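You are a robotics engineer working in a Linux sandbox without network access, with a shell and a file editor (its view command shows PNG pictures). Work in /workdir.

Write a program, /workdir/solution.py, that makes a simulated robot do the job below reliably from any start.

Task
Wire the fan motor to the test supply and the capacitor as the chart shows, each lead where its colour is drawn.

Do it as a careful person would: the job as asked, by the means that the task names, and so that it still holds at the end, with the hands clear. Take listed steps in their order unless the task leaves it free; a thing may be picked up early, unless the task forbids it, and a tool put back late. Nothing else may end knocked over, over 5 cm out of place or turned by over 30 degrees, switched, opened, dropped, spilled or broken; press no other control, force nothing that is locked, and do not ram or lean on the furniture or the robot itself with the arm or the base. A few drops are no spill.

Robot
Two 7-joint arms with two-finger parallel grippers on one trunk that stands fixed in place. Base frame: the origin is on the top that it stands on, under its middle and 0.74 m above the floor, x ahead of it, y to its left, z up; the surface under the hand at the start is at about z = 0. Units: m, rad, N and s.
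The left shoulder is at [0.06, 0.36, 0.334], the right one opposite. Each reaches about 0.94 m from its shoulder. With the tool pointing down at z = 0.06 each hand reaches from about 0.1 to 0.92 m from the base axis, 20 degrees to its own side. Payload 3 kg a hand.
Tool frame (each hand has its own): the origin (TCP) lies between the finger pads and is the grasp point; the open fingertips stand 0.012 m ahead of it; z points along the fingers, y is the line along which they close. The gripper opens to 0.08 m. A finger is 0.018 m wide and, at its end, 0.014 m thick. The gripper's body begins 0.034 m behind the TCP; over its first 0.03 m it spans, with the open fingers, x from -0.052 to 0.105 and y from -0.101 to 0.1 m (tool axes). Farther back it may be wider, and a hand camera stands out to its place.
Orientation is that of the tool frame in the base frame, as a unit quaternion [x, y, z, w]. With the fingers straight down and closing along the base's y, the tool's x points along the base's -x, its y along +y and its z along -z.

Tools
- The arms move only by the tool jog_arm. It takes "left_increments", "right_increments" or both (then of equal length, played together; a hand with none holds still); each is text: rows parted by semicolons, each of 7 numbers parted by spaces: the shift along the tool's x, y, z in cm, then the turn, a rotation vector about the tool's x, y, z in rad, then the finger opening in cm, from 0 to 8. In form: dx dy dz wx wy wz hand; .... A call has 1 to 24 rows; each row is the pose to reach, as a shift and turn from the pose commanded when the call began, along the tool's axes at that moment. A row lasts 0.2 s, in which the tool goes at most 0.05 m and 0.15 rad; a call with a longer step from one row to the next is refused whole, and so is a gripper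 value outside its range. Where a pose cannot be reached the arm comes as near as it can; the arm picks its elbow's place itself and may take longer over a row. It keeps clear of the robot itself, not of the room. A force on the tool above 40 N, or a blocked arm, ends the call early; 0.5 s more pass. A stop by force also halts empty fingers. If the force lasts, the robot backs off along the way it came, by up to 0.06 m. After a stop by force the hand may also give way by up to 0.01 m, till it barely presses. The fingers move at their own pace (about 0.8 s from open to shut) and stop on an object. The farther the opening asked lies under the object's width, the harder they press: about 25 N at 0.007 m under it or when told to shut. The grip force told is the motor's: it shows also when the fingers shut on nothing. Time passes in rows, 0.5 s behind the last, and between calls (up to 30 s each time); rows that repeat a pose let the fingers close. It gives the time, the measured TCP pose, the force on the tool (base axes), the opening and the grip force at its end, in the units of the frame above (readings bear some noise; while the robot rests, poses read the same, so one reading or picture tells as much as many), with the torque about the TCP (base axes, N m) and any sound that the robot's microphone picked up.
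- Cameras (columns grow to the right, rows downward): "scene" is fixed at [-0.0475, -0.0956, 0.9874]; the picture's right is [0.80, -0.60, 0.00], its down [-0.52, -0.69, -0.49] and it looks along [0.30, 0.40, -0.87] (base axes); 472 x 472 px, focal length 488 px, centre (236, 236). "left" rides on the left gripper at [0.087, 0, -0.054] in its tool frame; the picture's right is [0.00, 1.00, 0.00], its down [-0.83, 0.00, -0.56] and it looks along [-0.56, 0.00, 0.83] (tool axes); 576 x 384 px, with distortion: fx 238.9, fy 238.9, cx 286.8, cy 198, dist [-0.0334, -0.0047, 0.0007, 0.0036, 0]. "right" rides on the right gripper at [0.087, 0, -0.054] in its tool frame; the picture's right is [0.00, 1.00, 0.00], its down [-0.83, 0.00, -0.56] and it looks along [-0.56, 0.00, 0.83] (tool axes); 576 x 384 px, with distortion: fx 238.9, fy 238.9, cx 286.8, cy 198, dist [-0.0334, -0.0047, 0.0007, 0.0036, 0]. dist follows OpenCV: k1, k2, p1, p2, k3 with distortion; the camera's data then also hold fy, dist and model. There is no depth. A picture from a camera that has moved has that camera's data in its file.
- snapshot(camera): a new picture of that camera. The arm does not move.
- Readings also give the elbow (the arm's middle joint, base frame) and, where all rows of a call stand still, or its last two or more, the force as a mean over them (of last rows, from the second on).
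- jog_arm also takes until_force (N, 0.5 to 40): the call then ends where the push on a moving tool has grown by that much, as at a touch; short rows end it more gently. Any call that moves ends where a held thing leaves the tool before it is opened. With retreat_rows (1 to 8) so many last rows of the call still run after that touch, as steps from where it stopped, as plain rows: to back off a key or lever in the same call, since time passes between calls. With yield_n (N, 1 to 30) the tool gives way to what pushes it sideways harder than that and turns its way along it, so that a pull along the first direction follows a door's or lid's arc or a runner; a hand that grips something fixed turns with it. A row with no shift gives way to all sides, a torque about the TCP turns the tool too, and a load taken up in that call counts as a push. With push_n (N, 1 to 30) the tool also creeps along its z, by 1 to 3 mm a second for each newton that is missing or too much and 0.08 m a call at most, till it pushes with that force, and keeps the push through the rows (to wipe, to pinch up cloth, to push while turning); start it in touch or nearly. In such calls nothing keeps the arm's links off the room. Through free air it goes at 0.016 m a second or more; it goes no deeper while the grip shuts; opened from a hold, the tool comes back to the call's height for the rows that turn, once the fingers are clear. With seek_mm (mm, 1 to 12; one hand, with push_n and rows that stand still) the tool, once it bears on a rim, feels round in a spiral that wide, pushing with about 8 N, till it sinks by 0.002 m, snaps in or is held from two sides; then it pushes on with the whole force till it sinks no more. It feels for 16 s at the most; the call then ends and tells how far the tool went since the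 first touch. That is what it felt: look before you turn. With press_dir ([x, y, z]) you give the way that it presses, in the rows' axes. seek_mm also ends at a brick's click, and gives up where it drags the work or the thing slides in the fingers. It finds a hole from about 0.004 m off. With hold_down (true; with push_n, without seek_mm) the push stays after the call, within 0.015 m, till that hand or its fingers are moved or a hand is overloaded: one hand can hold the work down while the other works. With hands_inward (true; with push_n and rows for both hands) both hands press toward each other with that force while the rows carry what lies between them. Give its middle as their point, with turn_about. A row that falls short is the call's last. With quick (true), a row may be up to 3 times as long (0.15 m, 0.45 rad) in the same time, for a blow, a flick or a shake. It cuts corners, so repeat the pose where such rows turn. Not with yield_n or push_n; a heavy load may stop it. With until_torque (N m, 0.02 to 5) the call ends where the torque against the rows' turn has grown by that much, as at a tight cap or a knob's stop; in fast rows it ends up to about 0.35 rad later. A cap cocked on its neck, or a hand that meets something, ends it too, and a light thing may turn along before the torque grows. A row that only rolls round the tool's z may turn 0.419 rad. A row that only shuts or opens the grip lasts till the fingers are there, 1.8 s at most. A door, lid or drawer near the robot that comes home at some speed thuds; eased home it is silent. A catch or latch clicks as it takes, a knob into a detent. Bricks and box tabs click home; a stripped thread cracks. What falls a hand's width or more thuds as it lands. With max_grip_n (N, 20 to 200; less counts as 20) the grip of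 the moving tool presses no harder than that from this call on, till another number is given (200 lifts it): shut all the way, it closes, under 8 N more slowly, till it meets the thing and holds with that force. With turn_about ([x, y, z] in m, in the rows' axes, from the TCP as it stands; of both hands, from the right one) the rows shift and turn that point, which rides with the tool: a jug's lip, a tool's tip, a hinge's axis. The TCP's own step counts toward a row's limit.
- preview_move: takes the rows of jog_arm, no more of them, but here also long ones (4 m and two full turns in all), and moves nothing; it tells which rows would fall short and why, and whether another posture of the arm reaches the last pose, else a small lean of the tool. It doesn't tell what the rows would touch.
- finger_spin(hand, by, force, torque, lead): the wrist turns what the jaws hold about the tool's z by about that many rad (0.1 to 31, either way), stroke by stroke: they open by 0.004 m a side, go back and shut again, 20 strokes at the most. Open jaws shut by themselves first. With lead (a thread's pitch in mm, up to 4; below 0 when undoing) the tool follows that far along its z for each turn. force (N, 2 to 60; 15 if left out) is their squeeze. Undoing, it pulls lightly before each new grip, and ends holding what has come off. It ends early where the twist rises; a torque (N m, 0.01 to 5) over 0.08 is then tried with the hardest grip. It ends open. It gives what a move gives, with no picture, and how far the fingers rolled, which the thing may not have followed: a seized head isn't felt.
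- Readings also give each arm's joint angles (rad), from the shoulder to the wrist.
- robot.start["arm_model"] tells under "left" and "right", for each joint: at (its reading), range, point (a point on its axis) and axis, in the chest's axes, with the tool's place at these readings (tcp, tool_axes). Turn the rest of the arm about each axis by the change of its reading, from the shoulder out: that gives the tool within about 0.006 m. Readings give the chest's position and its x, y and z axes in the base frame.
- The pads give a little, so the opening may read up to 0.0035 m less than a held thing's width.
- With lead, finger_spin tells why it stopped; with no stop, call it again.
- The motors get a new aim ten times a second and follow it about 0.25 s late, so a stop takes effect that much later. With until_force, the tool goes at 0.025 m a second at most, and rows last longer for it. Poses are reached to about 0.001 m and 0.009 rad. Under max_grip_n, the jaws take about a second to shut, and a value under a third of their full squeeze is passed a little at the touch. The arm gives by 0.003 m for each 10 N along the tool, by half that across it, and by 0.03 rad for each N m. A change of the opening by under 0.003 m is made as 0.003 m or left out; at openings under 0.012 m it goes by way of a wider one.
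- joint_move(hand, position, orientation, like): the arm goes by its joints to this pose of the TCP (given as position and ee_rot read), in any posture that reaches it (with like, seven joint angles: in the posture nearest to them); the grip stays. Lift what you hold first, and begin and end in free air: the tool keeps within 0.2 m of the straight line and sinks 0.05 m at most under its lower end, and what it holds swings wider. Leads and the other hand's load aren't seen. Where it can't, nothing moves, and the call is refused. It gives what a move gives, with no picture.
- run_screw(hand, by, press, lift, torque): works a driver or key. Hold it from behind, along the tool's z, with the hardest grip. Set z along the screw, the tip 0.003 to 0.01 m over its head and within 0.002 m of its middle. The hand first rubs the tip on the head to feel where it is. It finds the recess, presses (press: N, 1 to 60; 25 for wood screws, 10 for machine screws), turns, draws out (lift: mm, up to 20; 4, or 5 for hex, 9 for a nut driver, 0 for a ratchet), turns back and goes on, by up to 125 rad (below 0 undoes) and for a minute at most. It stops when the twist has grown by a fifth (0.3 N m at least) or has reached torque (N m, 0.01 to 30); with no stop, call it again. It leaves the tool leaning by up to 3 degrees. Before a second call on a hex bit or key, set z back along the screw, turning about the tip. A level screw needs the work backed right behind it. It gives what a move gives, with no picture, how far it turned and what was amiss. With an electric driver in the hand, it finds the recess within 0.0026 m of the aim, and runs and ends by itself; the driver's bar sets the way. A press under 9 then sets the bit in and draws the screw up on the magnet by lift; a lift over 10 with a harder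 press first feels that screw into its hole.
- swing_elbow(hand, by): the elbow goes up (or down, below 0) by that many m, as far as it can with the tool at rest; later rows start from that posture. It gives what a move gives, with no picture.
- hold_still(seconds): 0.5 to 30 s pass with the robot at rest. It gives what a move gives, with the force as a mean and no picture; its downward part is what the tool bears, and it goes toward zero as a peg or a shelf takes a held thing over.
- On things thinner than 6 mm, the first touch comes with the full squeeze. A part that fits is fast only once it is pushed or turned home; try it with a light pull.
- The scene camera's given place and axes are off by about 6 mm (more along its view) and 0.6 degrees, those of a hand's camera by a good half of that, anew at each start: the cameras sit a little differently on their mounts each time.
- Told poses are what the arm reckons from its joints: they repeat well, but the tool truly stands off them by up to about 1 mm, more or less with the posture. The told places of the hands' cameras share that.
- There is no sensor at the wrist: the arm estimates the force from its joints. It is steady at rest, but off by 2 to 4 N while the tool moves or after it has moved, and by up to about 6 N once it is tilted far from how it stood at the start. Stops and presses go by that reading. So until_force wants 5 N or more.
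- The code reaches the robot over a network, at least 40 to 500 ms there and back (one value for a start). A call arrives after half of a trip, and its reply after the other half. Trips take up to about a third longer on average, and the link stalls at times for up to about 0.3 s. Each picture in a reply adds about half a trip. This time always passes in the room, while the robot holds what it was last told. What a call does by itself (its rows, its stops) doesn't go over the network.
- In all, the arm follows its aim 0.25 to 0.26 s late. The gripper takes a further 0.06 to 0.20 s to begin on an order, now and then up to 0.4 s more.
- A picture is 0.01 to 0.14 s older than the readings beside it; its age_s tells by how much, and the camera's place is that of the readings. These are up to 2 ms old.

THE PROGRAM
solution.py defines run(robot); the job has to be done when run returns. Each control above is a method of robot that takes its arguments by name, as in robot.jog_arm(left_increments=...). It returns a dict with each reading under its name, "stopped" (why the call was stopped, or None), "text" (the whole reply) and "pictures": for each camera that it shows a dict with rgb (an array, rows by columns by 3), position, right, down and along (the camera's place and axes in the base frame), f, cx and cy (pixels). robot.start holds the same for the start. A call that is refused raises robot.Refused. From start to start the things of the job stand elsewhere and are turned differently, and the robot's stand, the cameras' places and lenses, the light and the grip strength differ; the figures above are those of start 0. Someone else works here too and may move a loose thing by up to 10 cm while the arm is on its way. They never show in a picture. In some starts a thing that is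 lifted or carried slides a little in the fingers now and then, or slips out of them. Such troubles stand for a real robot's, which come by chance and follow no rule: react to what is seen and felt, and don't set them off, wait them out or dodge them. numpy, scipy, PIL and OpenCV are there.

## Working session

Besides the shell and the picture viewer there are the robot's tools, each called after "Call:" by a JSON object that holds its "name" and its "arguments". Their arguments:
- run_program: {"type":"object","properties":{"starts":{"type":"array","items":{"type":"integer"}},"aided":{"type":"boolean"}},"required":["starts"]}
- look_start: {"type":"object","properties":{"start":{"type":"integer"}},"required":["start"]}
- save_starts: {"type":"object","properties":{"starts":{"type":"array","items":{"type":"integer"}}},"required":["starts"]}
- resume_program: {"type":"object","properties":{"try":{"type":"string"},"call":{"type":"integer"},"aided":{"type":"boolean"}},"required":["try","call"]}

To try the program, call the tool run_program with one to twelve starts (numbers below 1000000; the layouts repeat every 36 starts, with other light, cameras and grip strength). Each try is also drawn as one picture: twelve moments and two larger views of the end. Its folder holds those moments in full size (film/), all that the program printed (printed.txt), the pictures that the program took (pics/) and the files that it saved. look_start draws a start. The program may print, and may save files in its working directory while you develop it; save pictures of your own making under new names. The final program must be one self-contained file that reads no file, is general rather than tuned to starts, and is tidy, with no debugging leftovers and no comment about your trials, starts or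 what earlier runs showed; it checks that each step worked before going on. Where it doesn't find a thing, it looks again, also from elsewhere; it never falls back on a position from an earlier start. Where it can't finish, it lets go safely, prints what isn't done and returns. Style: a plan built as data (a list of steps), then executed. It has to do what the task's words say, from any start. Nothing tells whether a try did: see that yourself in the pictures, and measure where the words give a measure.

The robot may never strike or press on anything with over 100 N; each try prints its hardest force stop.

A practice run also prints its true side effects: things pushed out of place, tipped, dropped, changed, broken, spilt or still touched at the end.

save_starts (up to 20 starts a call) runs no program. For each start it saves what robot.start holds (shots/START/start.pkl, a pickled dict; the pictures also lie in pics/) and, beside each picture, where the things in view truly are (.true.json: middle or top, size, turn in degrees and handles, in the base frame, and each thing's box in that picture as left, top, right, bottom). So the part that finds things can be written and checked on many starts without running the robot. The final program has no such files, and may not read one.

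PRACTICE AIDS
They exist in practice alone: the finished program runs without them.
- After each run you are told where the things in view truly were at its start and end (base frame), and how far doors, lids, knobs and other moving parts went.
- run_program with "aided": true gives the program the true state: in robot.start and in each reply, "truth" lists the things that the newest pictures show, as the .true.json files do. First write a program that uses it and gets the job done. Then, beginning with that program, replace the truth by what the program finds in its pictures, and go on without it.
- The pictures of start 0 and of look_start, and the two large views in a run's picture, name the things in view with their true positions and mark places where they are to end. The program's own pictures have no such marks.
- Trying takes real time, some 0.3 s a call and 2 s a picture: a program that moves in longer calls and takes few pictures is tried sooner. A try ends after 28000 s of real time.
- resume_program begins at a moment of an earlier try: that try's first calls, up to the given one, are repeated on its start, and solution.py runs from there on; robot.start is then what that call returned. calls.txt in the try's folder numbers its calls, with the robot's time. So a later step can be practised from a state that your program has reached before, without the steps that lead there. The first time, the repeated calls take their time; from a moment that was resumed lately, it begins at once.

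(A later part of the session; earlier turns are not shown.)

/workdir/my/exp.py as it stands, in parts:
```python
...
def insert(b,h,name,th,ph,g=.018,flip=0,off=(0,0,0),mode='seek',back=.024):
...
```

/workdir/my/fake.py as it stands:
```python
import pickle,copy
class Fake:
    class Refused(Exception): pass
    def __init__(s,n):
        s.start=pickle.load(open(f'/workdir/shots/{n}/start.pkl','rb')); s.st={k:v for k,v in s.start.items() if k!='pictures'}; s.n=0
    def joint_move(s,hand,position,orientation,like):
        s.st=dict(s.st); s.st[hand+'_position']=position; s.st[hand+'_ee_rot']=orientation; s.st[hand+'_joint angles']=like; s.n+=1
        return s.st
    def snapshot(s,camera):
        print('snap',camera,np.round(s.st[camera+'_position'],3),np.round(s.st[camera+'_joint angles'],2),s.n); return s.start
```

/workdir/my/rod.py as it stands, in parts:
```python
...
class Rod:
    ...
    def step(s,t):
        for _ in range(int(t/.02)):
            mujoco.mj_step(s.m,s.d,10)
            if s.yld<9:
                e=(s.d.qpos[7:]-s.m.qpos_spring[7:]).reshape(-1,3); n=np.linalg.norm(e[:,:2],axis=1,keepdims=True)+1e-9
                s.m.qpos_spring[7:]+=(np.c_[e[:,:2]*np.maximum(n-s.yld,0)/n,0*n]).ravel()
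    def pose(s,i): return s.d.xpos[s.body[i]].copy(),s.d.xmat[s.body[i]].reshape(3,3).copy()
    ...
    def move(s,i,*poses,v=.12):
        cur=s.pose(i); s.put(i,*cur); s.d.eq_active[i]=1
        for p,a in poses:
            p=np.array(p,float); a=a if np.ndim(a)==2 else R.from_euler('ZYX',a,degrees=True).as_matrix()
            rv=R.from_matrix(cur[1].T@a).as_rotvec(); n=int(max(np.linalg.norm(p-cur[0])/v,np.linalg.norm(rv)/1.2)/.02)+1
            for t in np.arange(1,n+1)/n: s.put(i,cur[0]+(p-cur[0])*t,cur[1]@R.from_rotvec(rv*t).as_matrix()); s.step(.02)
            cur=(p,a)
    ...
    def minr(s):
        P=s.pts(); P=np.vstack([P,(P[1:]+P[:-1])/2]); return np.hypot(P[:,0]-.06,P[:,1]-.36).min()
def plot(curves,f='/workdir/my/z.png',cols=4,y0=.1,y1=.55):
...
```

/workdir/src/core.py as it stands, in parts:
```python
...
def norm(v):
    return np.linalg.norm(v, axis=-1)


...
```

```bash
cd /workdir; cat src/leads.py src/panels.py src/vision.py
```

```text
# ---------------------------------------------------------------- leads

COLOURS = ("red", "black", "yellow", "blue")
PIN, BODY, BOOT, HALF, CABLE = 0.018, 0.028, 0.014, 0.0065, 0.003
BENCH = np.array([[-0.1, -0.16], [0.62, 1.0]])

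# The outline of a plug's body, pin along x: points (x, y), their outward normals and their weights.
OUTLINE = np.array([(-x, s * HALF, 0, s, 1) for x in np.linspace(0.003, BODY - 0.003, 6) for s in (-1, 1)]
                   + [(0, y, 1, 0, 1.5) for y in (-0.004, 0, 0.004)]
                   + [(-BODY, y, -1, 0, 1) for y in (-0.006, 0.006)])


def ramp(value, low, high):
    return np.clip((value - low) / (high - low), 0, 1)


def on_bench(points):
    return ((points[..., :2] > BENCH[0]) & (points[..., :2] < BENCH[1])).all(-1)


def tints(view):
    """Log brightness, redness and blueness of each pixel."""
    rgb = cv2.GaussianBlur(view.rgb, (0, 0), 0.6) + 4
    return np.log(np.stack([rgb.sum(-1), rgb[..., 0] / rgb[..., 1], rgb[..., 2] / rgb[..., 1]], -1))


def colour_maps(view):
    """How much each pixel looks like each lead, judged against the bench's wood; "light" is its brightness."""
    tint = tints(view)
    pixels = np.stack(np.meshgrid(np.arange(0, tint.shape[1], 6), np.arange(0, tint.shape[0], 6)), -1)
    sparse = tint[::6, ::6]
    wood = (on_bench(view.on_plane(pixels, np.zeros(3), EZ)) & (view.rays(pixels)[..., 2] < -0.3)
            & (np.abs(sparse[..., 1] - sparse[..., 2] - 0.55) < 0.3))
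    light, red, blue = np.moveaxis(tint - np.median(sparse[wood] if wood.any() else sparse[0], 0), -1, 0)
    cold = blue - red
    maps = {"red": ramp(red + np.minimum(blue, 0), 0.2, 0.7),
            "yellow": ramp((-blue - np.maximum(red, 0)) + 0.8 * ramp(light, 0.3, 0.7) * ramp(-blue - red, -0.05, 0.15), 0.25, 0.9),
            "blue": ramp(cold, 0.6, 1.2),
            "black": ramp(cold, 0.08, 0.36) * ramp(cold, 0.95, 0.7) * ramp(light, 0.6, 0.2),
            "light": light}
    return {name: image.astype(np.float32) for name, image in maps.items()}


def place(spots, points):
    """Points given in a plug's frame, for plugs that lie at spots (x, y, yaw)."""
    cos, sin = np.cos(spots[..., 2:]), np.sin(spots[..., 2:])
    x, y = spots[..., :1] + cos * points[:, 0] - sin * points[:, 1], spots[..., 1:2] + sin * points[:, 0] + cos * points[:, 1]
    return np.stack([x, y, np.full_like(x, HALF)], -1)


def outline_match(view, image, spots, blur):
    """For plugs at the spots: how well a colour ends at each point of their outlines."""
    edge = place(spots, OUTLINE)
    normal = place(spots, OUTLINE[:, :2] + OUTLINE[:, 2:4]) - edge
    edge[..., 2] -= HALF * np.sign(np.einsum("...i,...i", normal, view.position - edge))
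    return sum(view.sample(image, edge - normal * d, 0.0) - view.sample(image, edge + normal * d, 1.0)
               for d in (blur, 2 * blur)) / 2


def pin_match(view, light, image, spots):
    """How much a bright pin, not a coloured cable, stands out before plugs at the spots."""
    points = place(spots, grid((0.006, 0.009, 0.012, 0.015), (-0.0045, -0.0012, 0, 0.0012, 0.0045)))
    bright, coloured = (view.sample(values, points, 0.0).reshape(spots.shape[:-1] + (4, 5)) for values in (light, image))
    shine = np.tanh(2 * (bright[..., 1:4].mean(-1) - (bright[..., 0] + bright[..., 4]) / 2).clip(0))
    return (shine - 1.5 * ramp(coloured.mean(-1), 0.25, 0.55)).mean(-1)


def fit_plug(view, maps, colour, middle, yaws=np.arange(48) * PI / 24, reach=0.002):
    """The spot of the plug whose body lies about the middle, and how sure that is."""
    blur = max(0.001, 0.9 * norm(view.position - np.r_[middle, 0]) / view.focal[0])
    boot = np.array([(-BODY - 0.004, 0), (-BODY - 0.008, 0), (-BODY - 0.012, 0)])

    def matches(spots, blur):
        return (outline_match(view, maps[colour], spots, blur), pin_match(view, maps["light"], maps[colour], spots),
                view.sample(maps[colour], place(spots, boot), 0.0).mean(-1))

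    def best(spots, blur):
        outline, pin, tail = matches(spots, blur)
        return spots[(np.average(outline, 1, OUTLINE[:, 4]) + 0.3 * pin + 0.3 * tail).argmax()]

    x, y, yaw = grid(np.arange(-0.009, 0.01, 0.003) + BODY / 2, np.arange(-reach, reach + 0.001, 0.002), yaws).T
    spot = best(np.c_[middle + x[:, None] * np.c_[np.cos(yaw), np.sin(yaw)] + y[:, None] * np.c_[-np.sin(yaw), np.cos(yaw)], yaw],
                max(blur, 0.0015))
    for size in (1, 0.5, 0.5, 0.25, 0.12):
        spot = best(spot + grid(*[np.arange(-2, 3)] * 3) * [0.0012, 0.0012, 0.06] * size, blur)
    outline, pin, tail = matches(spot, blur)
    sides = min(outline[OUTLINE[:, 3] == side].mean() for side in (-1, 1))
    return spot, 0.5 * sides + 0.25 * (outline[OUTLINE[:, 2] == 1].mean() + pin + tail) - 0.1


def find_plugs(view, maps, colour, hidden, least=0.5):
    """The spots (x, y, yaw) of the plugs of a colour that lie on the bench, surest first."""
    x, y = np.meshgrid(np.arange(*BENCH[:, 0], 0.002), np.arange(*BENCH[:, 1], 0.002), indexing="ij")
    points = np.stack([x, y, np.full_like(x, HALF)], -1)
    image = (view.sample(maps[colour], points, 0.0) * (unit(view.position - points)[..., 2] > 0.58)).astype(np.float32)
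    thick = cv2.GaussianBlur(image, (0, 0), 2) - 0.7 * cv2.GaussianBlur(image, (0, 0), 7)
    peaks = np.argwhere((thick == ndimage.maximum_filter(thick, 9)) & (thick > 0.15))
    peaks = sorted(peaks[~hidden(points[peaks[:, 0], peaks[:, 1]])], key=lambda peak: -thick[tuple(peak)])
    plugs = []
    for spot, sure in sorted((fit_plug(view, maps, colour, points[i, j, :2]) for i, j in peaks[:12]), key=lambda fit: -fit[1]):
        if sure > least and all(norm(middle_of(spot) - middle_of(known)) > 0.012 for known, _ in plugs):
            plugs.append((spot, sure))
    return plugs


def middle_of(spot):
    return place(spot, np.array([(-BODY / 2, 0)]))[0]


def cable_match(view, image, spots):
    """How well a cable shows at the spots (x, y, yaw), running along their yaw."""
    points = place(spots, grid((-0.004, 0, 0.004), (-0.006, 0, 0.006))) - (HALF - CABLE) * EZ
    values = view.sample(image, points, 0.0).reshape(spots.shape[:-1] + (3, 3))
    return (values[..., 1] - (values[..., 0] + values[..., 2]) / 2).mean(-1)


def trace_cable(view, image, spot):
    """Spots a centimetre apart along the cable that leaves a plug's boot, as far as it shows; they point to the plug."""
    trails = np.r_[place(spot, np.array([(-BODY - BOOT, 0)]))[0, :2], spot[2]][None, None]
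    scores, bends = np.zeros((1, 1)), np.linspace(-0.45, 0.45, 13)
    for _ in range(28):
        last = np.repeat(trails[:, -1], len(bends), 0)
        bend = np.tile(bends, len(trails))
        way = last[:, 2] + bend / 2
        steps = last + np.c_[-0.01 * np.cos(way), -0.01 * np.sin(way), bend]
        total = np.repeat(scores[:, -1], len(bends)) + cable_match(view, image, steps) - 0.09 - 0.6 * bend ** 2
        order = np.argsort(-total)
        kept = order[np.sort(np.unique(np.round(steps[order] / [0.0012, 0.0012, 0.1]), axis=0, return_index=True)[1])[:60]]
        trails = np.concatenate([trails[kept // len(bends)], steps[kept, None]], 1)
        scores = np.c_[scores[kept // len(bends)], total[kept]]
    best, end = np.unravel_index(scores.argmax(), scores.shape)
    return trails[best, 1:end + 1]


def fit_cable(view, image, spot):
    """The spot on a cable that is nearest to the given one, and how sure that is."""
    side, bend = grid(np.arange(-0.02, 0.021, 0.001), np.arange(-0.5, 0.51, 0.05)).T
    spots = spot + np.c_[-side * np.sin(spot[2]), side * np.cos(spot[2]), bend]
    along = np.c_[np.cos(spots[:, 2]), np.sin(spots[:, 2]), 0 * side]
    match = np.mean([cable_match(view, image, spots + along * step) for step in (-0.012, 0, 0.012)], 0)
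    best = (match - 8 * np.abs(side) - 0.1 * np.abs(bend)).argmax()
    return spots[best], 1.5 * match[best]


# ---------------------------------------------------------------- the three panels

# The sockets from left to right, as the chart draws them too: name, panel and offset from the panel's middle.
SOCKETS = (("LIVE", 0, 0.02), ("NEUTRAL", 0, -0.02),
           ("COMMON", 1, 0.06), ("MAIN", 1, 0.02), ("LINK", 1, -0.02), ("START", 1, -0.06),
           ("FEED", 2, 0.02), ("OUT", 2, -0.02))
NAMES, PANEL, ALONG = (np.array(column) for column in zip(*SOCKETS))
PANEL_GAPS = np.array([0.155, 0.0, -0.265])
PAD_CORNER = np.array([0.009, 0.0087, -0.0058])


def socket_places(panels):
    """The mouths of the sockets, from the (x, y) of the panels' faces."""
    return np.c_[panels[PANEL, 0], panels[PANEL, 1] + ALONG, np.full(len(PANEL), SOCKET_HEIGHT)]


def match_panels(rings):
    """Rough places of the panels that explain most rings, and how many sockets were seen."""
    pattern = socket_places(np.c_[np.zeros(3), PANEL_GAPS])[:, :2]
    shifts = (rings[:, None, :2] - pattern).reshape(-1, 2)
    near = norm(shifts[:, None, None] + pattern[:, None] - rings[:, :2]) < 0.015
    best = (near.any(2).sum(1) + 0.01 * near.sum((1, 2))).argmax()
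    sockets, seen = np.nonzero(near[best])
    return (rings[seen, :2] - pattern[sockets]).mean(0) + np.c_[np.zeros(3), PANEL_GAPS], len(set(sockets))


def sight_sockets(view, panels):
    """The sockets whose rings show clearly near their expected places, as (number, pixel)."""
    sightings = []
    for number, mouth in enumerate(socket_places(panels)):
        if unit(mouth - view.position)[0] > 0.3 and norm(mouth - view.position) < 0.45:
            ring = fit_ring(view, mouth, reach=0.004)
            ring = ring and fit_ring(view, ring[0])
            if ring and ring[2] > 0.75 and abs(ring[1] / RING - 1) < 0.15:
                sightings.append((number, view.project(ring[0])))
    return sightings


def sight_pads(view, position, axes, opening):
    """The corners where the dark pads meet the white fingers, as (point, pixel)."""
    image, sightings = whiteness(view), []
    for side in (-1, 1):
        corner = (PAD_CORNER + EY * opening / 2) * [1, side, 1]
        edges = np.r_[np.linspace(0.002, 0.015, 8)[:, None] * EZ, np.linspace(0.002, 0.012, 8)[:, None] * -EX]
        spot, across = corner, EY * side * 0.0007
        for step in (0.0005, 0.0001):
            spots = spot + grid(np.arange(-26, 27), np.arange(-26, 27), [0]) * step
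            points = spots[:, None] + edges
            rise = (view.sample(image, position + (points + across) @ axes.T, 0.0)
                    - view.sample(image, position + (points - across) @ axes.T, 9.0))
            score = np.sqrt(np.maximum(rise, 0)).reshape(-1, 2, 8).mean(2).prod(1)
            spot = spots[score.argmax()]
        if score.max() > 0.3:
            sightings.append((position + axes @ corner, view.project(position + axes @ spot)))
    return sightings


def adjust(sightings, panels):
    """The panels' places and the cameras' mounts that best explain sightings (hand, view, socket or point, pixel)."""
    def misses(values):
        mounts, places = dict(zip(HANDS, values[:12].reshape(2, 6))), values[12:].reshape(3, 2)
        mouths, out = socket_places(places), []
        for hand, view, seen, pixel in sightings:
            view.correct(mounts[hand])
            point = seen if np.ndim(seen) else mouths[seen]
            out.append((view.project(point) - pixel) / (0.1 + 0.06 / norm(point - view.position)))
        return np.concatenate(out + [values[:12] / np.tile([0.0035] * 3 + [0.006] * 3, 2),
                                     (places - panels).ravel() / 0.03])

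    values = least_squares(misses, np.r_[np.zeros(12), panels.ravel()], loss="soft_l1", x_scale=0.003).x
    return values[12:].reshape(3, 2), dict(zip(HANDS, values[:12].reshape(2, 6)))


def easel_frame(panels):
    """The middle of the chart's lower edge, and its axes: x up the sheet, y to the left."""
    return np.r_[panels[1] + [0.151, -0.05], 0.14], turn(1, -np.radians(68))


def furniture(panels):
    """The fixed things round the panels, as obstacles."""
    supply, motor, capacitor = np.c_[panels, np.zeros(3)]
    return [Box((0, -0.055, 0), (0.078, 0.055, 0.126), supply), Box((0, -0.055, 0), (0.14, 0.055, 0.004), supply),
            Box((0, -0.085, 0), (0.028, 0.085, 0.086), motor), Box((0, -0.085, 0), (0.14, 0.085, 0.004), motor),
            Box((0.04, -0.025, 0.04), (0.13, 0.064, 0.13), motor, round_about=1),
            Box((0.05, -0.025, 0), (0.12, 0.064, 0.06), motor), Box((0.08, -0.08, 0.08), (0.09, 0, 0.09), motor),
            Box((0, -0.049, 0), (0.028, 0.049, 0.086), capacitor), Box((0, -0.049, 0), (0.14, 0.049, 0.004), capacitor),
            Box((0.035, -0.019, 0), (0.073, 0.019, 0.118), capacitor, round_about=2),
            Box((0, -0.22, -0.02), (0.3, 0.22, 0), *easel_frame(panels)),
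            Box((0.18, -0.225, 0), (0.33, -0.195, 0.15), motor), Box((0.18, 0.115, 0), (0.33, 0.145, 0.15), motor),
            Box((-2, 0.53, 0), (2, 1, 2), motor), Box((-0.09, -1.3, 0), (0.6, -0.62, 0.15), motor),
            Box((0.14, -1.3, 0), (0.6, -0.59, 0.27), motor)]


def read_chart(view, panels):
    """The colour that the chart draws at each socket, or None if its row of dots is not all seen."""
    origin, axes = easel_frame(panels)
    up, left = np.meshgrid(np.arange(0.01, 0.28, 0.001), np.arange(0.21, -0.21, -0.001), indexing="ij")
    tint = view.sample(tints(view), origin + np.stack([up, left, 0 * up], -1) @ axes.T)
    light, red, blue = np.moveaxis(np.nan_to_num(tint - np.nanmedian(tint, (0, 1))), -1, 0)
    inks = {"red": red > 0.55, "yellow": (blue < -0.55) & (red < 0.45), "blue": blue - red > 0.6,
            "black": (light < -0.65) & (np.abs(red) < 0.25) & (np.abs(blue) < 0.25)}
    dots = []
    for colour, ink in inks.items():
        depth = ndimage.distance_transform_edt(ink)
        labels, count = ndimage.label(depth > 4.5)
        dots += [(*ndimage.center_of_mass(labels == i), colour) for i in range(1, count + 1) if depth[labels == i].max() < 11]
    for level, _, _ in dots:
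        row = [colour for height, _, colour in sorted(dots, key=lambda dot: dot[1]) if abs(height - level) < 7]
        if sorted(row) == sorted(COLOURS * 2):
            return dict(zip(NAMES, row))
    return None


# ---------------------------------------------------------------- pictures

class View:
    """A hand camera's picture; mount corrects the camera's told place and axes."""

    def __init__(self, picture, mount=np.zeros(6)):
        self.rgb = np.asarray(picture["rgb"], np.float32)
        self.told_axes = Rotation.from_matrix(np.array([picture[k] for k in ("right", "down", "along")]).T).as_matrix()
        self.told_position = np.array(picture["position"], float)
        self.focal = np.array([picture["f"], picture.get("fy", picture["f"])])
        self.centre = np.array([picture["cx"], picture["cy"]]) - 0.5
        self.lens = np.array(picture.get("dist", np.zeros(5)), float)
        self.correct(mount)

    def correct(self, mount):
        self.position = self.told_position + self.told_axes @ mount[:3]
        self.axes = self.told_axes @ Rotation.from_rotvec(mount[3:]).as_matrix()

    def bend(self, xy):
        k1, k2, p1, p2, k3 = self.lens
        x, y = xy[..., 0], xy[..., 1]
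        r2 = np.minimum(x * x + y * y, 3.0)
        k = 1 + r2 * (k1 + r2 * (k2 + r2 * k3))
        return np.stack([x * k + 2 * p1 * x * y + p2 * (r2 + 2 * x * x),
                         y * k + 2 * p2 * x * y + p1 * (r2 + 2 * y * y)], -1)

    def project(self, points):
        local = (points - self.position) @ self.axes
        return self.bend(local[..., :2] / np.maximum(local[..., 2:], 1e-4)) * self.focal + self.centre

    def rays(self, pixels):
        bent = (np.asarray(pixels, float) - self.centre) / self.focal
        xy = bent.copy()
        for _ in range(10):
            xy += bent - self.bend(xy)
        return np.concatenate([xy, np.ones_like(xy[..., :1])], -1) @ self.axes.T

    def on_plane(self, pixels, point, normal):
        rays = self.rays(pixels)
        return self.position + rays * ((point - self.position) @ normal / (rays @ normal))[..., None]

    def sample(self, image, points, outside=np.nan):
        """The image's values where the points show in it."""
        pixels = np.clip(self.project(points), -10, 5000).astype(np.float32)
        flat = pixels.reshape(-1, 2)
        flat = np.resize(flat, (len(flat) // 1000 + 1, 1000, 2))
        values = cv2.remap(image, flat, None, cv2.INTER_LINEAR, borderValue=(outside,) * 3)
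        count = pixels.size // 2
        return values.reshape((-1,) + image.shape[2:])[:count].reshape(pixels.shape[:-1] + image.shape[2:])


# ---------------------------------------------------------------- sockets

RING = 0.0097
SOCKET_HEIGHT = 0.042


def circle(radius, count, normal=EX):
    angle = np.arange(count) * 2 * PI / count
    return radius * (np.cos(angle)[:, None] * np.cross(EZ, normal) + np.sin(angle)[:, None] * EZ)


def whiteness(view):
    return np.log(view.rgb[..., 0] + view.rgb[..., 1] + 12)


def fit_ring(view, guess, normal=EX, reach=0.003):
    """The middle and radius of a socket's pale ring in the plane through the guess, and how much of it shows."""
    image = whiteness(view)
    spokes = circle(1.0, 48, normal)
    middle, radius = guess.copy(), RING
    for span in (reach, 0.0015):
        radii = radius + np.arange(-span - 0.001, span + 0.001, 0.0001)
        values = np.nan_to_num(view.sample(image, middle + spokes[:, None] * radii[:, None]), nan=9.0)
        slope = -ndimage.gaussian_filter1d(np.exp(values), 4, axis=1, order=1)[:, 10:-10]
        peak = slope.argmax(1) + 10
        rows = np.arange(len(spokes))
        clear = (values[rows, peak - 10] - values[rows, peak + 9] > 0.25) & (values.max(1) < 8)
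        if clear.sum() < 12:
            return None
        design, found = np.c_[spokes[clear] @ np.cross(EZ, normal), spokes[clear, 2], np.ones(clear.sum())], radii[peak][clear]
        weight = np.ones(len(found))
        for scale in (0.001, 0.0007, 0.0005, 0.0003, 0.0003, 0.0003):
            fit = np.linalg.lstsq(design * weight[:, None], found * weight, rcond=None)[0]
            weight = 1 / (1 + ((design @ fit - found) / scale) ** 2)
        middle, radius = middle + fit[0] * np.cross(EZ, normal) + fit[1] * EZ, fit[2]
    return middle, radius, (np.abs(design @ fit - found) < 0.0005).sum() / len(spokes)


def find_rings(view, low, high):
    """Pale rings with a dark hole on upright faces that look toward the robot, between two corners."""
    image = whiteness(view)
    x, y = np.meshgrid(np.arange(low[0], high[0], 0.001), np.arange(low[1], high[1], 0.001), indexing="ij")
    spots = np.stack([x, y, np.full_like(x, SOCKET_HEIGHT)], -1)
    pale = np.sort(view.sample(image, spots[:, :, None] + circle(0.65 * RING, 12)), -1)[..., 1]
    around = np.sort(view.sample(image, spots[:, :, None] + circle(1.3 * RING, 12)), -1)[..., -3]
    score = np.nan_to_num(np.minimum(pale - around, 1.5 * (pale - view.sample(image, spots))))
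    score[-unit(view.position - spots)[..., 0] < 0.3] = 0
    rings = []
    for spot in spots[(score == ndimage.maximum_filter(score, 15)) & (score > 0.2)]:
        ring = fit_ring(view, spot)
        if ring and ring[2] > 0.6 and abs(ring[1] / RING - 1) < 0.2 and all(norm(ring[0] - r[0]) > 0.01 for r in rings):
            rings.append(ring)
    return rings
```

```bash
cd /workdir; cat > my/r7.py <<'E'
import sys,itertools; sys.path.insert(0,'/workdir/my'); from rod import *
from multiprocessing import Pool
K=dict(L=.339,EI=1.45e-4,tw=1.5,end=10,yld=.5,N=20)
def panels(oy=0):
    b=lambda x0,x1,y0,y1,h:f'<geom type="box" pos="{(x0+x1)/2} {(y0+y1)/2+oy} {h/2}" size="{(x1-x0)/2} {(y1-y0)/2} {h/2}"/>'
    return b(.28,.29,.175,.273,.086)+b(.28,.29,.405,.58,.086)
def lay(y0,y1,side,spin,r0,r1,over=0,axis='z',k=K,z=.085,oy=0):
    r=Rod((.15,y0-.05,0),side,extra=panels(oy),**k)
    r.move(0,((.2,y0,.042),(0,0,0)),((.26,y0,.042),(0,0,r0)))
    p=r.pose(1)[0]; P=[((p[0],p[1],z),(0,0,0))]
    c=np.array([.2,y0-.07 if side<0 else y0+.03,z])
    for a in np.linspace(0,spin,9)[1:]*(spin!=0):
        P.append((c+.014*np.array([np.cos(np.radians(a)),np.sin(np.radians(a)),0])*(axis=='z'),(a,0,0) if axis=='z' else (0,0,a)))
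    P+=[((.235,y0+.08,z),(0,0,0)),((.235,y1+over,.075),(0,0,r1)),((.235,y1,.042),(0,0,r1)),((.26,y1,.042),(0,0,r1))]
    r.move(1,*P); r.step(1.5); return r
def one(a):
    r=lay(*a); return a,r.minr(),r.pts()
if __name__=='__main__':
    jobs=[(y0,y1,side,spin,0,0,over) for side in(-1,1) for spin in(0,-360,360) for y0,y1 in((.245,.47),(.205,.43)) for over in(0,.095)]
    with Pool(2) as p: out=p.map(one,jobs)
    plot([(f'{a[0]} s{a[2]} sp{a[3]} o{a[6]} r{m:.3f}',[P]) for a,m,P in out],cols=6)
E
OMP_NUM_THREADS=1 timeout 500 python3 my/r7.py
```

```text
(no output)
```

View /workdir/my/z.png

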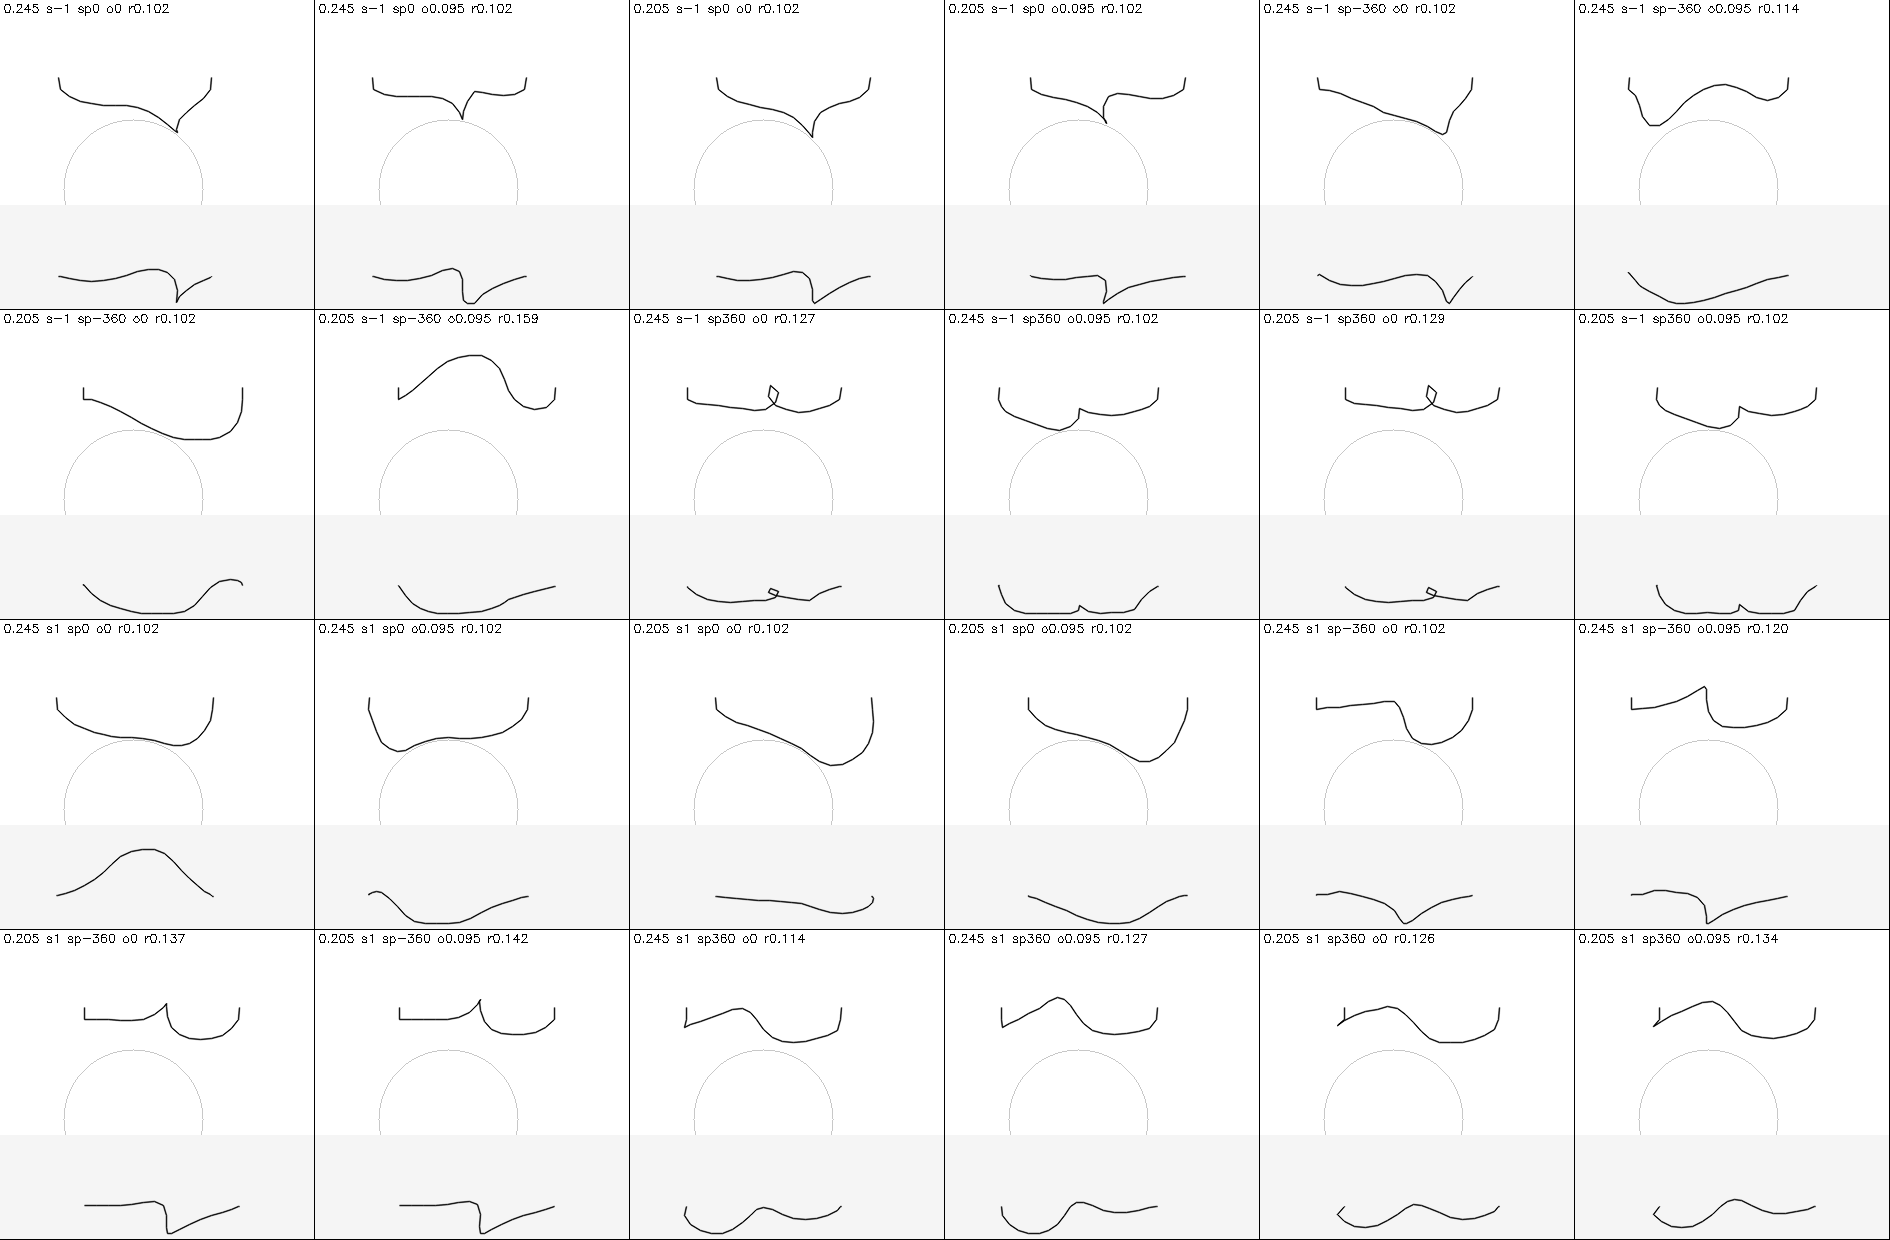

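```bash
cd /workdir; cat > my/r8.py <<'E'
import sys,itertools; sys.path.insert(0,'/workdir/my'); from r7 import *
def panels(oy=0):
    b=lambda x0,x1,y0,y1,h:f'<geom type="box" pos="{(x0+x1)/2} {(y0+y1)/2+oy} {h/2}" size="{(x1-x0)/2} {(y1-y0)/2} {h/2}"/>'
    s=''
    for y0,y1 in((.175,.273),(.405,.58)): s+=b(.26,.288,y0,y1,.03)+f'<geom type="box" pos=".274 {(y0+y1)/2+oy} .07" size=".014 {(y1-y0)/2} .016"/>'
    return s+b(.262,.288,.262,.273,.086)+b(.262,.288,.405,.416,.086)
import r7; r7.panels=panels
def finger(r,*pts,v=.1):
    for p in pts:
        a=r.d.mocap_pos[2].copy(); p=np.array(p,float); n=int(np.linalg.norm(p-a)/v/.02)+1
        for t in np.arange(1,n+1)/n: r.d.mocap_pos[2]=a+(p-a)*t; r.step(.02)
def tuck(a):
    y0,y1,side,deep,yld=a
    r=lay(y0,y1,side,0,0,0,k=dict(K,yld=yld)); P0=r.pts()
    r.m.geom_size[r.m.body('mF').geomadr[0],1]=.06; r.m.geom_pos[r.m.body('mF').geomadr[0],2]=.06
    r.d.mocap_pos[2]=(.16,y0+.035,.2); finger(r,(.16,y0+.035,.012),(.2,.32,.012),(deep,.335,.012)); P1=r.pts()
    finger(r,(deep-.02,.335,.012),(deep-.02,.335,.16)); r.step(1.5)
    return a,r.minr(),[P0,P1,r.pts()]
if __name__=='__main__':
    jobs=[(y0,y1,side,deep,yld) for yld in(.5,.9) for side in(-1,1) for y0,y1 in((.245,.47),(.205,.43)) for deep in(.27,.29,.305)]
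    with Pool(2) as p: out=p.map(tuck,jobs)
    plot([(f'{a} r{m:.3f}',P) for a,m,P in out],cols=6)
E
OMP_NUM_THREADS=1 timeout 500 python3 my/r8.py
```

```text
(no output)
```

View /workdir/my/z.png

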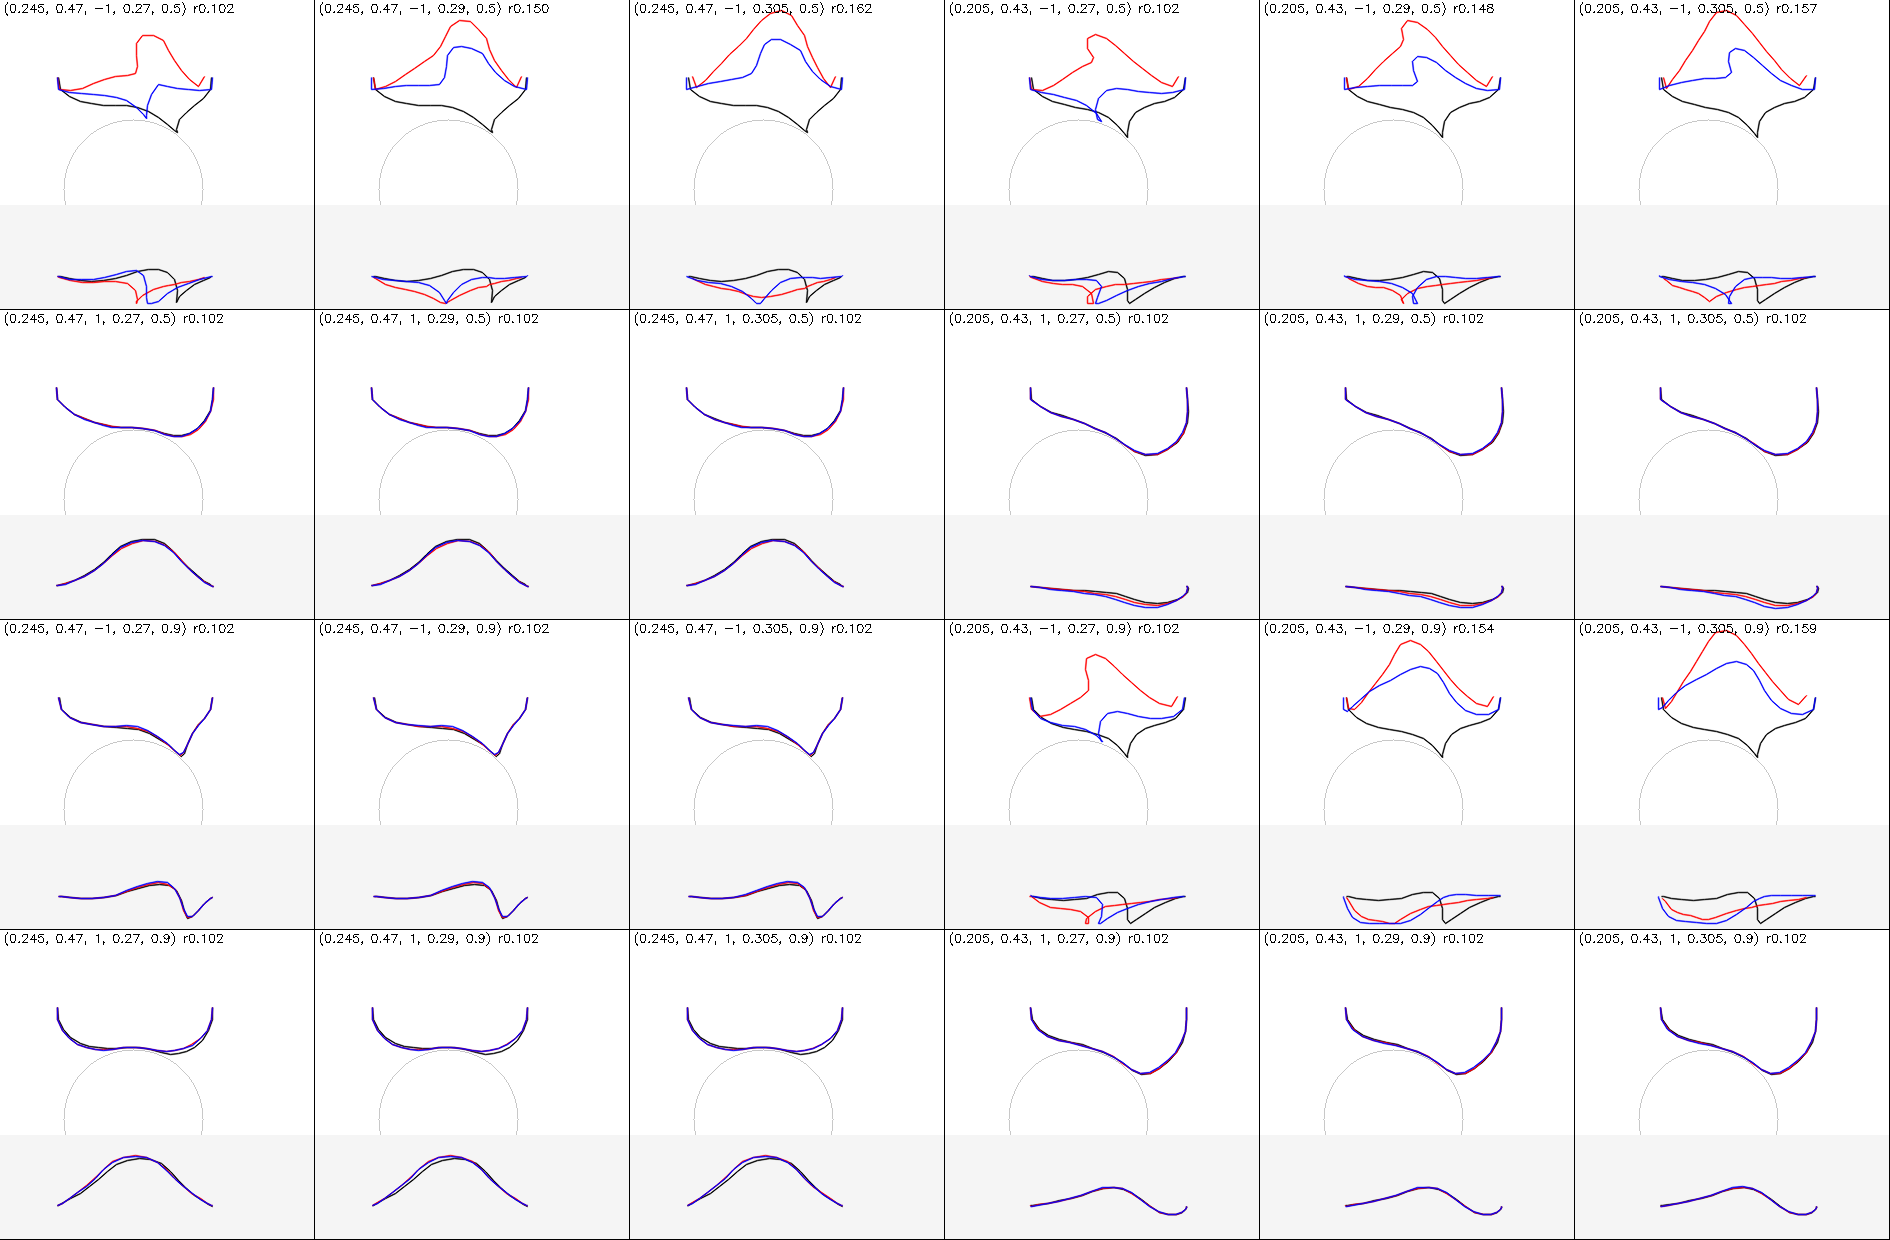

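```bash
cd /workdir; cat my/dev.py; cat my/t12.py; cat my/sn.py; cat my/tri.py; cat solution.py
```

```text
import glob,json,sys,time,pickle,os
for f in ('src/core','src/motion','src/vision','src/leads','src/panels','src/bench','src/plan','src/task'): exec(open(f'/workdir/{f}.py').read())
np.set_printoptions(precision=4,suppress=True,linewidth=170)
def load(f):
    d=json.load(open(f[:-4]+'.json')); d['rgb']=cv2.imread(f)[:,:,::-1]; return d
def pics(run,cam='left'): return [f for f in sorted(glob.glob(f'/workdir/runs/{run}/pics/*_{cam}.png')) if '/000_' not in f]
def truth_plugs(n):
    out={}
    for f in glob.glob(f'/workdir/shots/{n%36}/pics/*.true.json')+glob.glob(f'/workdir/runs/007_start{n}/pics/*.true.json'):
        for t in json.load(open(f))['things']:
            if t['name'].endswith(' plug') and 'yaw' in t:
                d=heading(np.radians(t['yaw']+90)); out[tuple(np.round(t['centre'][:2],2))]=(t['name'].split()[0],np.array(t['centre'])*[1,1,0]+[0,0,.0065]+.012*d,np.arctan2(d[1],d[0]))
    return list(out.values())
OFFS={**{n:(0,0) for n in range(36)},4:(-.05,-.05),32:(-.05,0),10:(-.05,.05),27:(-.05,.05),29:(-.05,.05),2:(0,-.05),11:(0,-.05),25:(0,-.05)}
def draw(v,items,name=None,k=1):
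    im=(255*(v.rgb/255)**.8).astype(np.uint8)[:,:,::-1].copy()
    if k!=1: im=cv2.resize(im,None,fx=k,fy=k,interpolation=cv2.INTER_CUBIC)
    for spot,txt in items:
        P=(v.project(place(spot,np.array([(.018,0),(0,0),(0,.0065),(-.028,.0065),(-.028,-.0065),(0,-.0065),(0,0)])))+.5)*k-.5
        cv2.polylines(im,[np.round(P*8).astype(np.int32)],False,(0,255,0),1,cv2.LINE_AA,3); cv2.putText(im,txt,tuple(int(a) for a in P[0]+6),0,.35,(255,255,255),1)
    if name: cv2.putText(im,name,(3,12),0,.45,(0,255,255),1)
    return im
def sheet(ims,cols,f='/workdir/my/z.png'):
    ims=list(ims)
    while len(ims)%cols: ims.append(ims[0]*0)
    cv2.imwrite(f,np.vstack([np.hstack(ims[i:i+cols]) for i in range(0,len(ims),cols)]))
def crop(v,spot,txt='',half=.04,S=250,img=None):
    c=v.project(place(spot,np.array([(-.01,0)])))[0]; h=max(int(half*v.focal[0]/abs((place(spot,np.zeros((1,2)))[0]-v.position)@v.axes[:,2])),12); k=S/(2*h); x0,y0=int(c[0])-h,int(c[1])-h
    src=(255*(v.rgb/255)**.8).astype(np.uint8)[:,:,::-1] if img is None else cv2.cvtColor((np.clip(img,0,1)*255).astype(np.uint8),cv2.COLOR_GRAY2BGR)
    im=cv2.resize(cv2.copyMakeBorder(src,400,400,400,400,0)[y0+400:y0+400+2*h,x0+400:x0+400+2*h],(S,S),interpolation=cv2.INTER_CUBIC)
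    P=(v.project(place(spot,np.array([(.018,0),(0,.0065),(-.028,.0065),(-.028,-.0065),(0,-.0065)])))+.5-[x0,y0])*k-.5
    for p in P: cv2.circle(im,tuple(int(round(a)) for a in p),1,(0,255,0),-1)
    cv2.putText(im,txt,(3,12),0,.4,(0,255,255),1); return im
def overlay(v,B,k=2,g=.7):
    im=cv2.resize((255*(v.rgb/255)**g).astype(np.uint8)[:,:,::-1],None,fx=k,fy=k,interpolation=cv2.INTER_CUBIC)
    def line(P):
        if (((P-v.position)@v.axes[:,2])<.03).any(): return
        cv2.polylines(im,[np.round(((v.project(P)+.5)*k-.5)*8).astype(np.int32)],False,(0,255,0),1,cv2.LINE_AA,3)
    for b in B:
        if b.round_about is not None:
            a=np.linspace(0,2*PI,30); j=b.round_about
            for s in (-1,1):
                L=np.zeros((30,3)); L[:,j]=s*b.half[j]; L[:,j-1]=np.cos(a)*b.half[j-1]; L[:,j-2]=np.sin(a)*b.half[j-1]; line(b.middle+L@b.axes.T)
            continue
        for j in range(3):
            for s in ((1,1),(1,-1),(-1,1),(-1,-1)):
                L=np.zeros((8,3)); L[:,j]=np.linspace(-1,1,8); L[:,j-1],L[:,j-2]=s; line(b.middle+(L*b.half)@b.axes.T)
    return im

def DEBUG(*a): pass
def true_panels(n):
    ox,oy=OFFS[n%36]; return np.array([[.26+ox,.645+oy],[.26+ox,.49+oy],[.26+ox,.225+oy]])
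CHART=dict(LIVE='red',MAIN='red',NEUTRAL='black',COMMON='black',LINK='yellow',FEED='yellow',START='blue',OUT='blue')
exec(open('/workdir/my/fake.py').read())
def fake_job(n):
    j=Job(Fake(n%36)); j.bench.panels=true_panels(n); j.body.furniture=furniture(j.bench.panels); j.bench.chart=CHART
    j.bench.loose=[Plug(c,np.r_[f[:2],y],np.array([np.r_[(f-heading(y)*(.052+.01*k))[:2],y] for k in range(12)]),0) for c,f,y in truth_plugs(n)]
    return j
exec(open('/workdir/my/dev.py').read())
for n in (5,2):
  j=fake_job(n); b=j.body; be=j.bench; be.loose=[]
  for socket,seated in (('START',[]),('START',['LINK']),('LINK',[]),('LINK',['START'])):
    be.seated=set(seated); be.set_clutter()
    for hand in HANDS:
      out=[]
      for flip in (0,1):
       for pitch in (-10,-5,0,5,10,15,20,25):
        for roll in range(-60,61,10):
         for back in (.012,.02):
          hold=Hold(flip,np.radians(pitch),back,.004); home=grasp((be.mouth(socket),turn(0,np.radians(roll))),hold); before=shifted(home,-(PIN+.003)*EX)
          own,room=b.tool_clearance([home,before],AJAR)
          if own.min()>0 and room.min()>0:
            with b.alone(hand):
              q=b.postures(hand,before); q2=b.postures(hand,home)
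              if len(q) and len(q2): out.append((round(float(b.strain(hand,q).min()+tightness(own,room).max()),1),flip,pitch,roll,back,int(own.min()*1000),int(room.min()*1000),round(float(b.arms[hand].slack(q[:1])[0]),2)))
      print(n,socket,seated,hand,len(out),sorted(out)[:5])
import sys,pickle,numpy as np,cv2,glob
# usage: sn.py run cols scale gamma n n n  -> my/z.png from snapNN.pkl
r=glob.glob('/workdir/runs/'+sys.argv[1]+'*')[0]; cols=int(sys.argv[2]); sc=float(sys.argv[3]); g=float(sys.argv[4])
ims=[]
for n in sys.argv[5:]:
    s=pickle.load(open(f'{r}/snap{int(n):02d}.pkl','rb'))
    im=(255*(np.asarray(s['pic']['rgb'])/255.)**g).astype(np.uint8)[...,::-1]
    im=cv2.resize(im,None,fx=sc,fy=sc,interpolation=cv2.INTER_CUBIC).copy()
    cv2.putText(im,f"{n} t{s['state']['time_s']:.0f}",(5,18),0,.6,(0,255,255),2); ims.append(im)
while len(ims)%cols: ims.append(0*ims[0])
cv2.imwrite('/workdir/my/z.png',np.vstack([np.hstack(ims[i:i+cols]) for i in range(0,len(ims),cols)]))
exec(open('/workdir/my/dev.py').read())
def views(run,ns):
    r=glob.glob('/workdir/runs/'+run+'*')[0]; out=[]
    for n in ns:
        s=pickle.load(open(f'{r}/snap{int(n):02d}.pkl','rb')); out.append((View(s['pic'],s['mounts'][s['hand']]),s))
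    return out
if __name__=='__main__':
    V=views(sys.argv[1],sys.argv[2:])
    P=grid(np.arange(.1,.3,.0015),np.arange(.2,.48,.0015),np.arange(0,.13,.0015))
    for c in ('yellow','blue'):
        m=np.min([v.sample(cv2.dilate(colour_maps(v)[c],np.ones((3,3))),P,0.0) for v,_ in V],0)
        Q=P[m>.6]; print(c,len(Q))
        for y in np.arange(.2,.48,.012):
            q=Q[np.abs(Q[:,1]-y)<.004]
            if len(q): mm=np.median(q,0); print(mm.round(3),'r',np.hypot(q[:,0]-.06,q[:,1]-.36).mean().round(3),q.std(0).round(3)[[0,2]])
exec(open('/workdir/my/e_head.py').read())
def run(robot):
    job,b,be=setup(robot,5,'022_start5'); pl=job.planner
    for h in HANDS: b.grip(h,.03)
    b.park('right')
    job.plug_in('OUT')
    plug=be.search('blue')[0]; be.set_clutter(plug)
    way=min(pl.ways_to_plug(plug,[('right',Hold(0,0,.014,.004))]),key=lambda w:w.costs.min())
    q=way.postures[way.costs.argmin()]
    job.take(Route(way,way,q[None],0))
    at=lambda y,z=.042,x=.26,yaw=0:grasp((np.array([x,y,z]),turn(2,yaw)),way.hold)
    b.glide('right',way.poses[0],at(0.0,.07),at(0.0))
    b.resting['right']=b.arms['right'].balls(b.joints('right'),.02)[0]
    b.park=lambda h:None
    be.look('left',poses_to_see(np.array((.17,.24,.25)),np.array((.17,.13,.0))))
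    leads(robot,'left','first')
    for span in (.24,.27,.29,.30):
        b.glide('right',at(.205-span),until_force=8); r=robot.hold_still(seconds=1); print(span,r['right_ft_force'],b.pose('right')[0]); be.picture('left')
        b.glide('right',at(0.0)); r=robot.hold_still(seconds=1); print(r['right_ft_force']); be.picture('left'); leads(robot,'left',span)
    robot.hold_still(seconds=30); be.picture('left'); leads(robot,'left','later')
```

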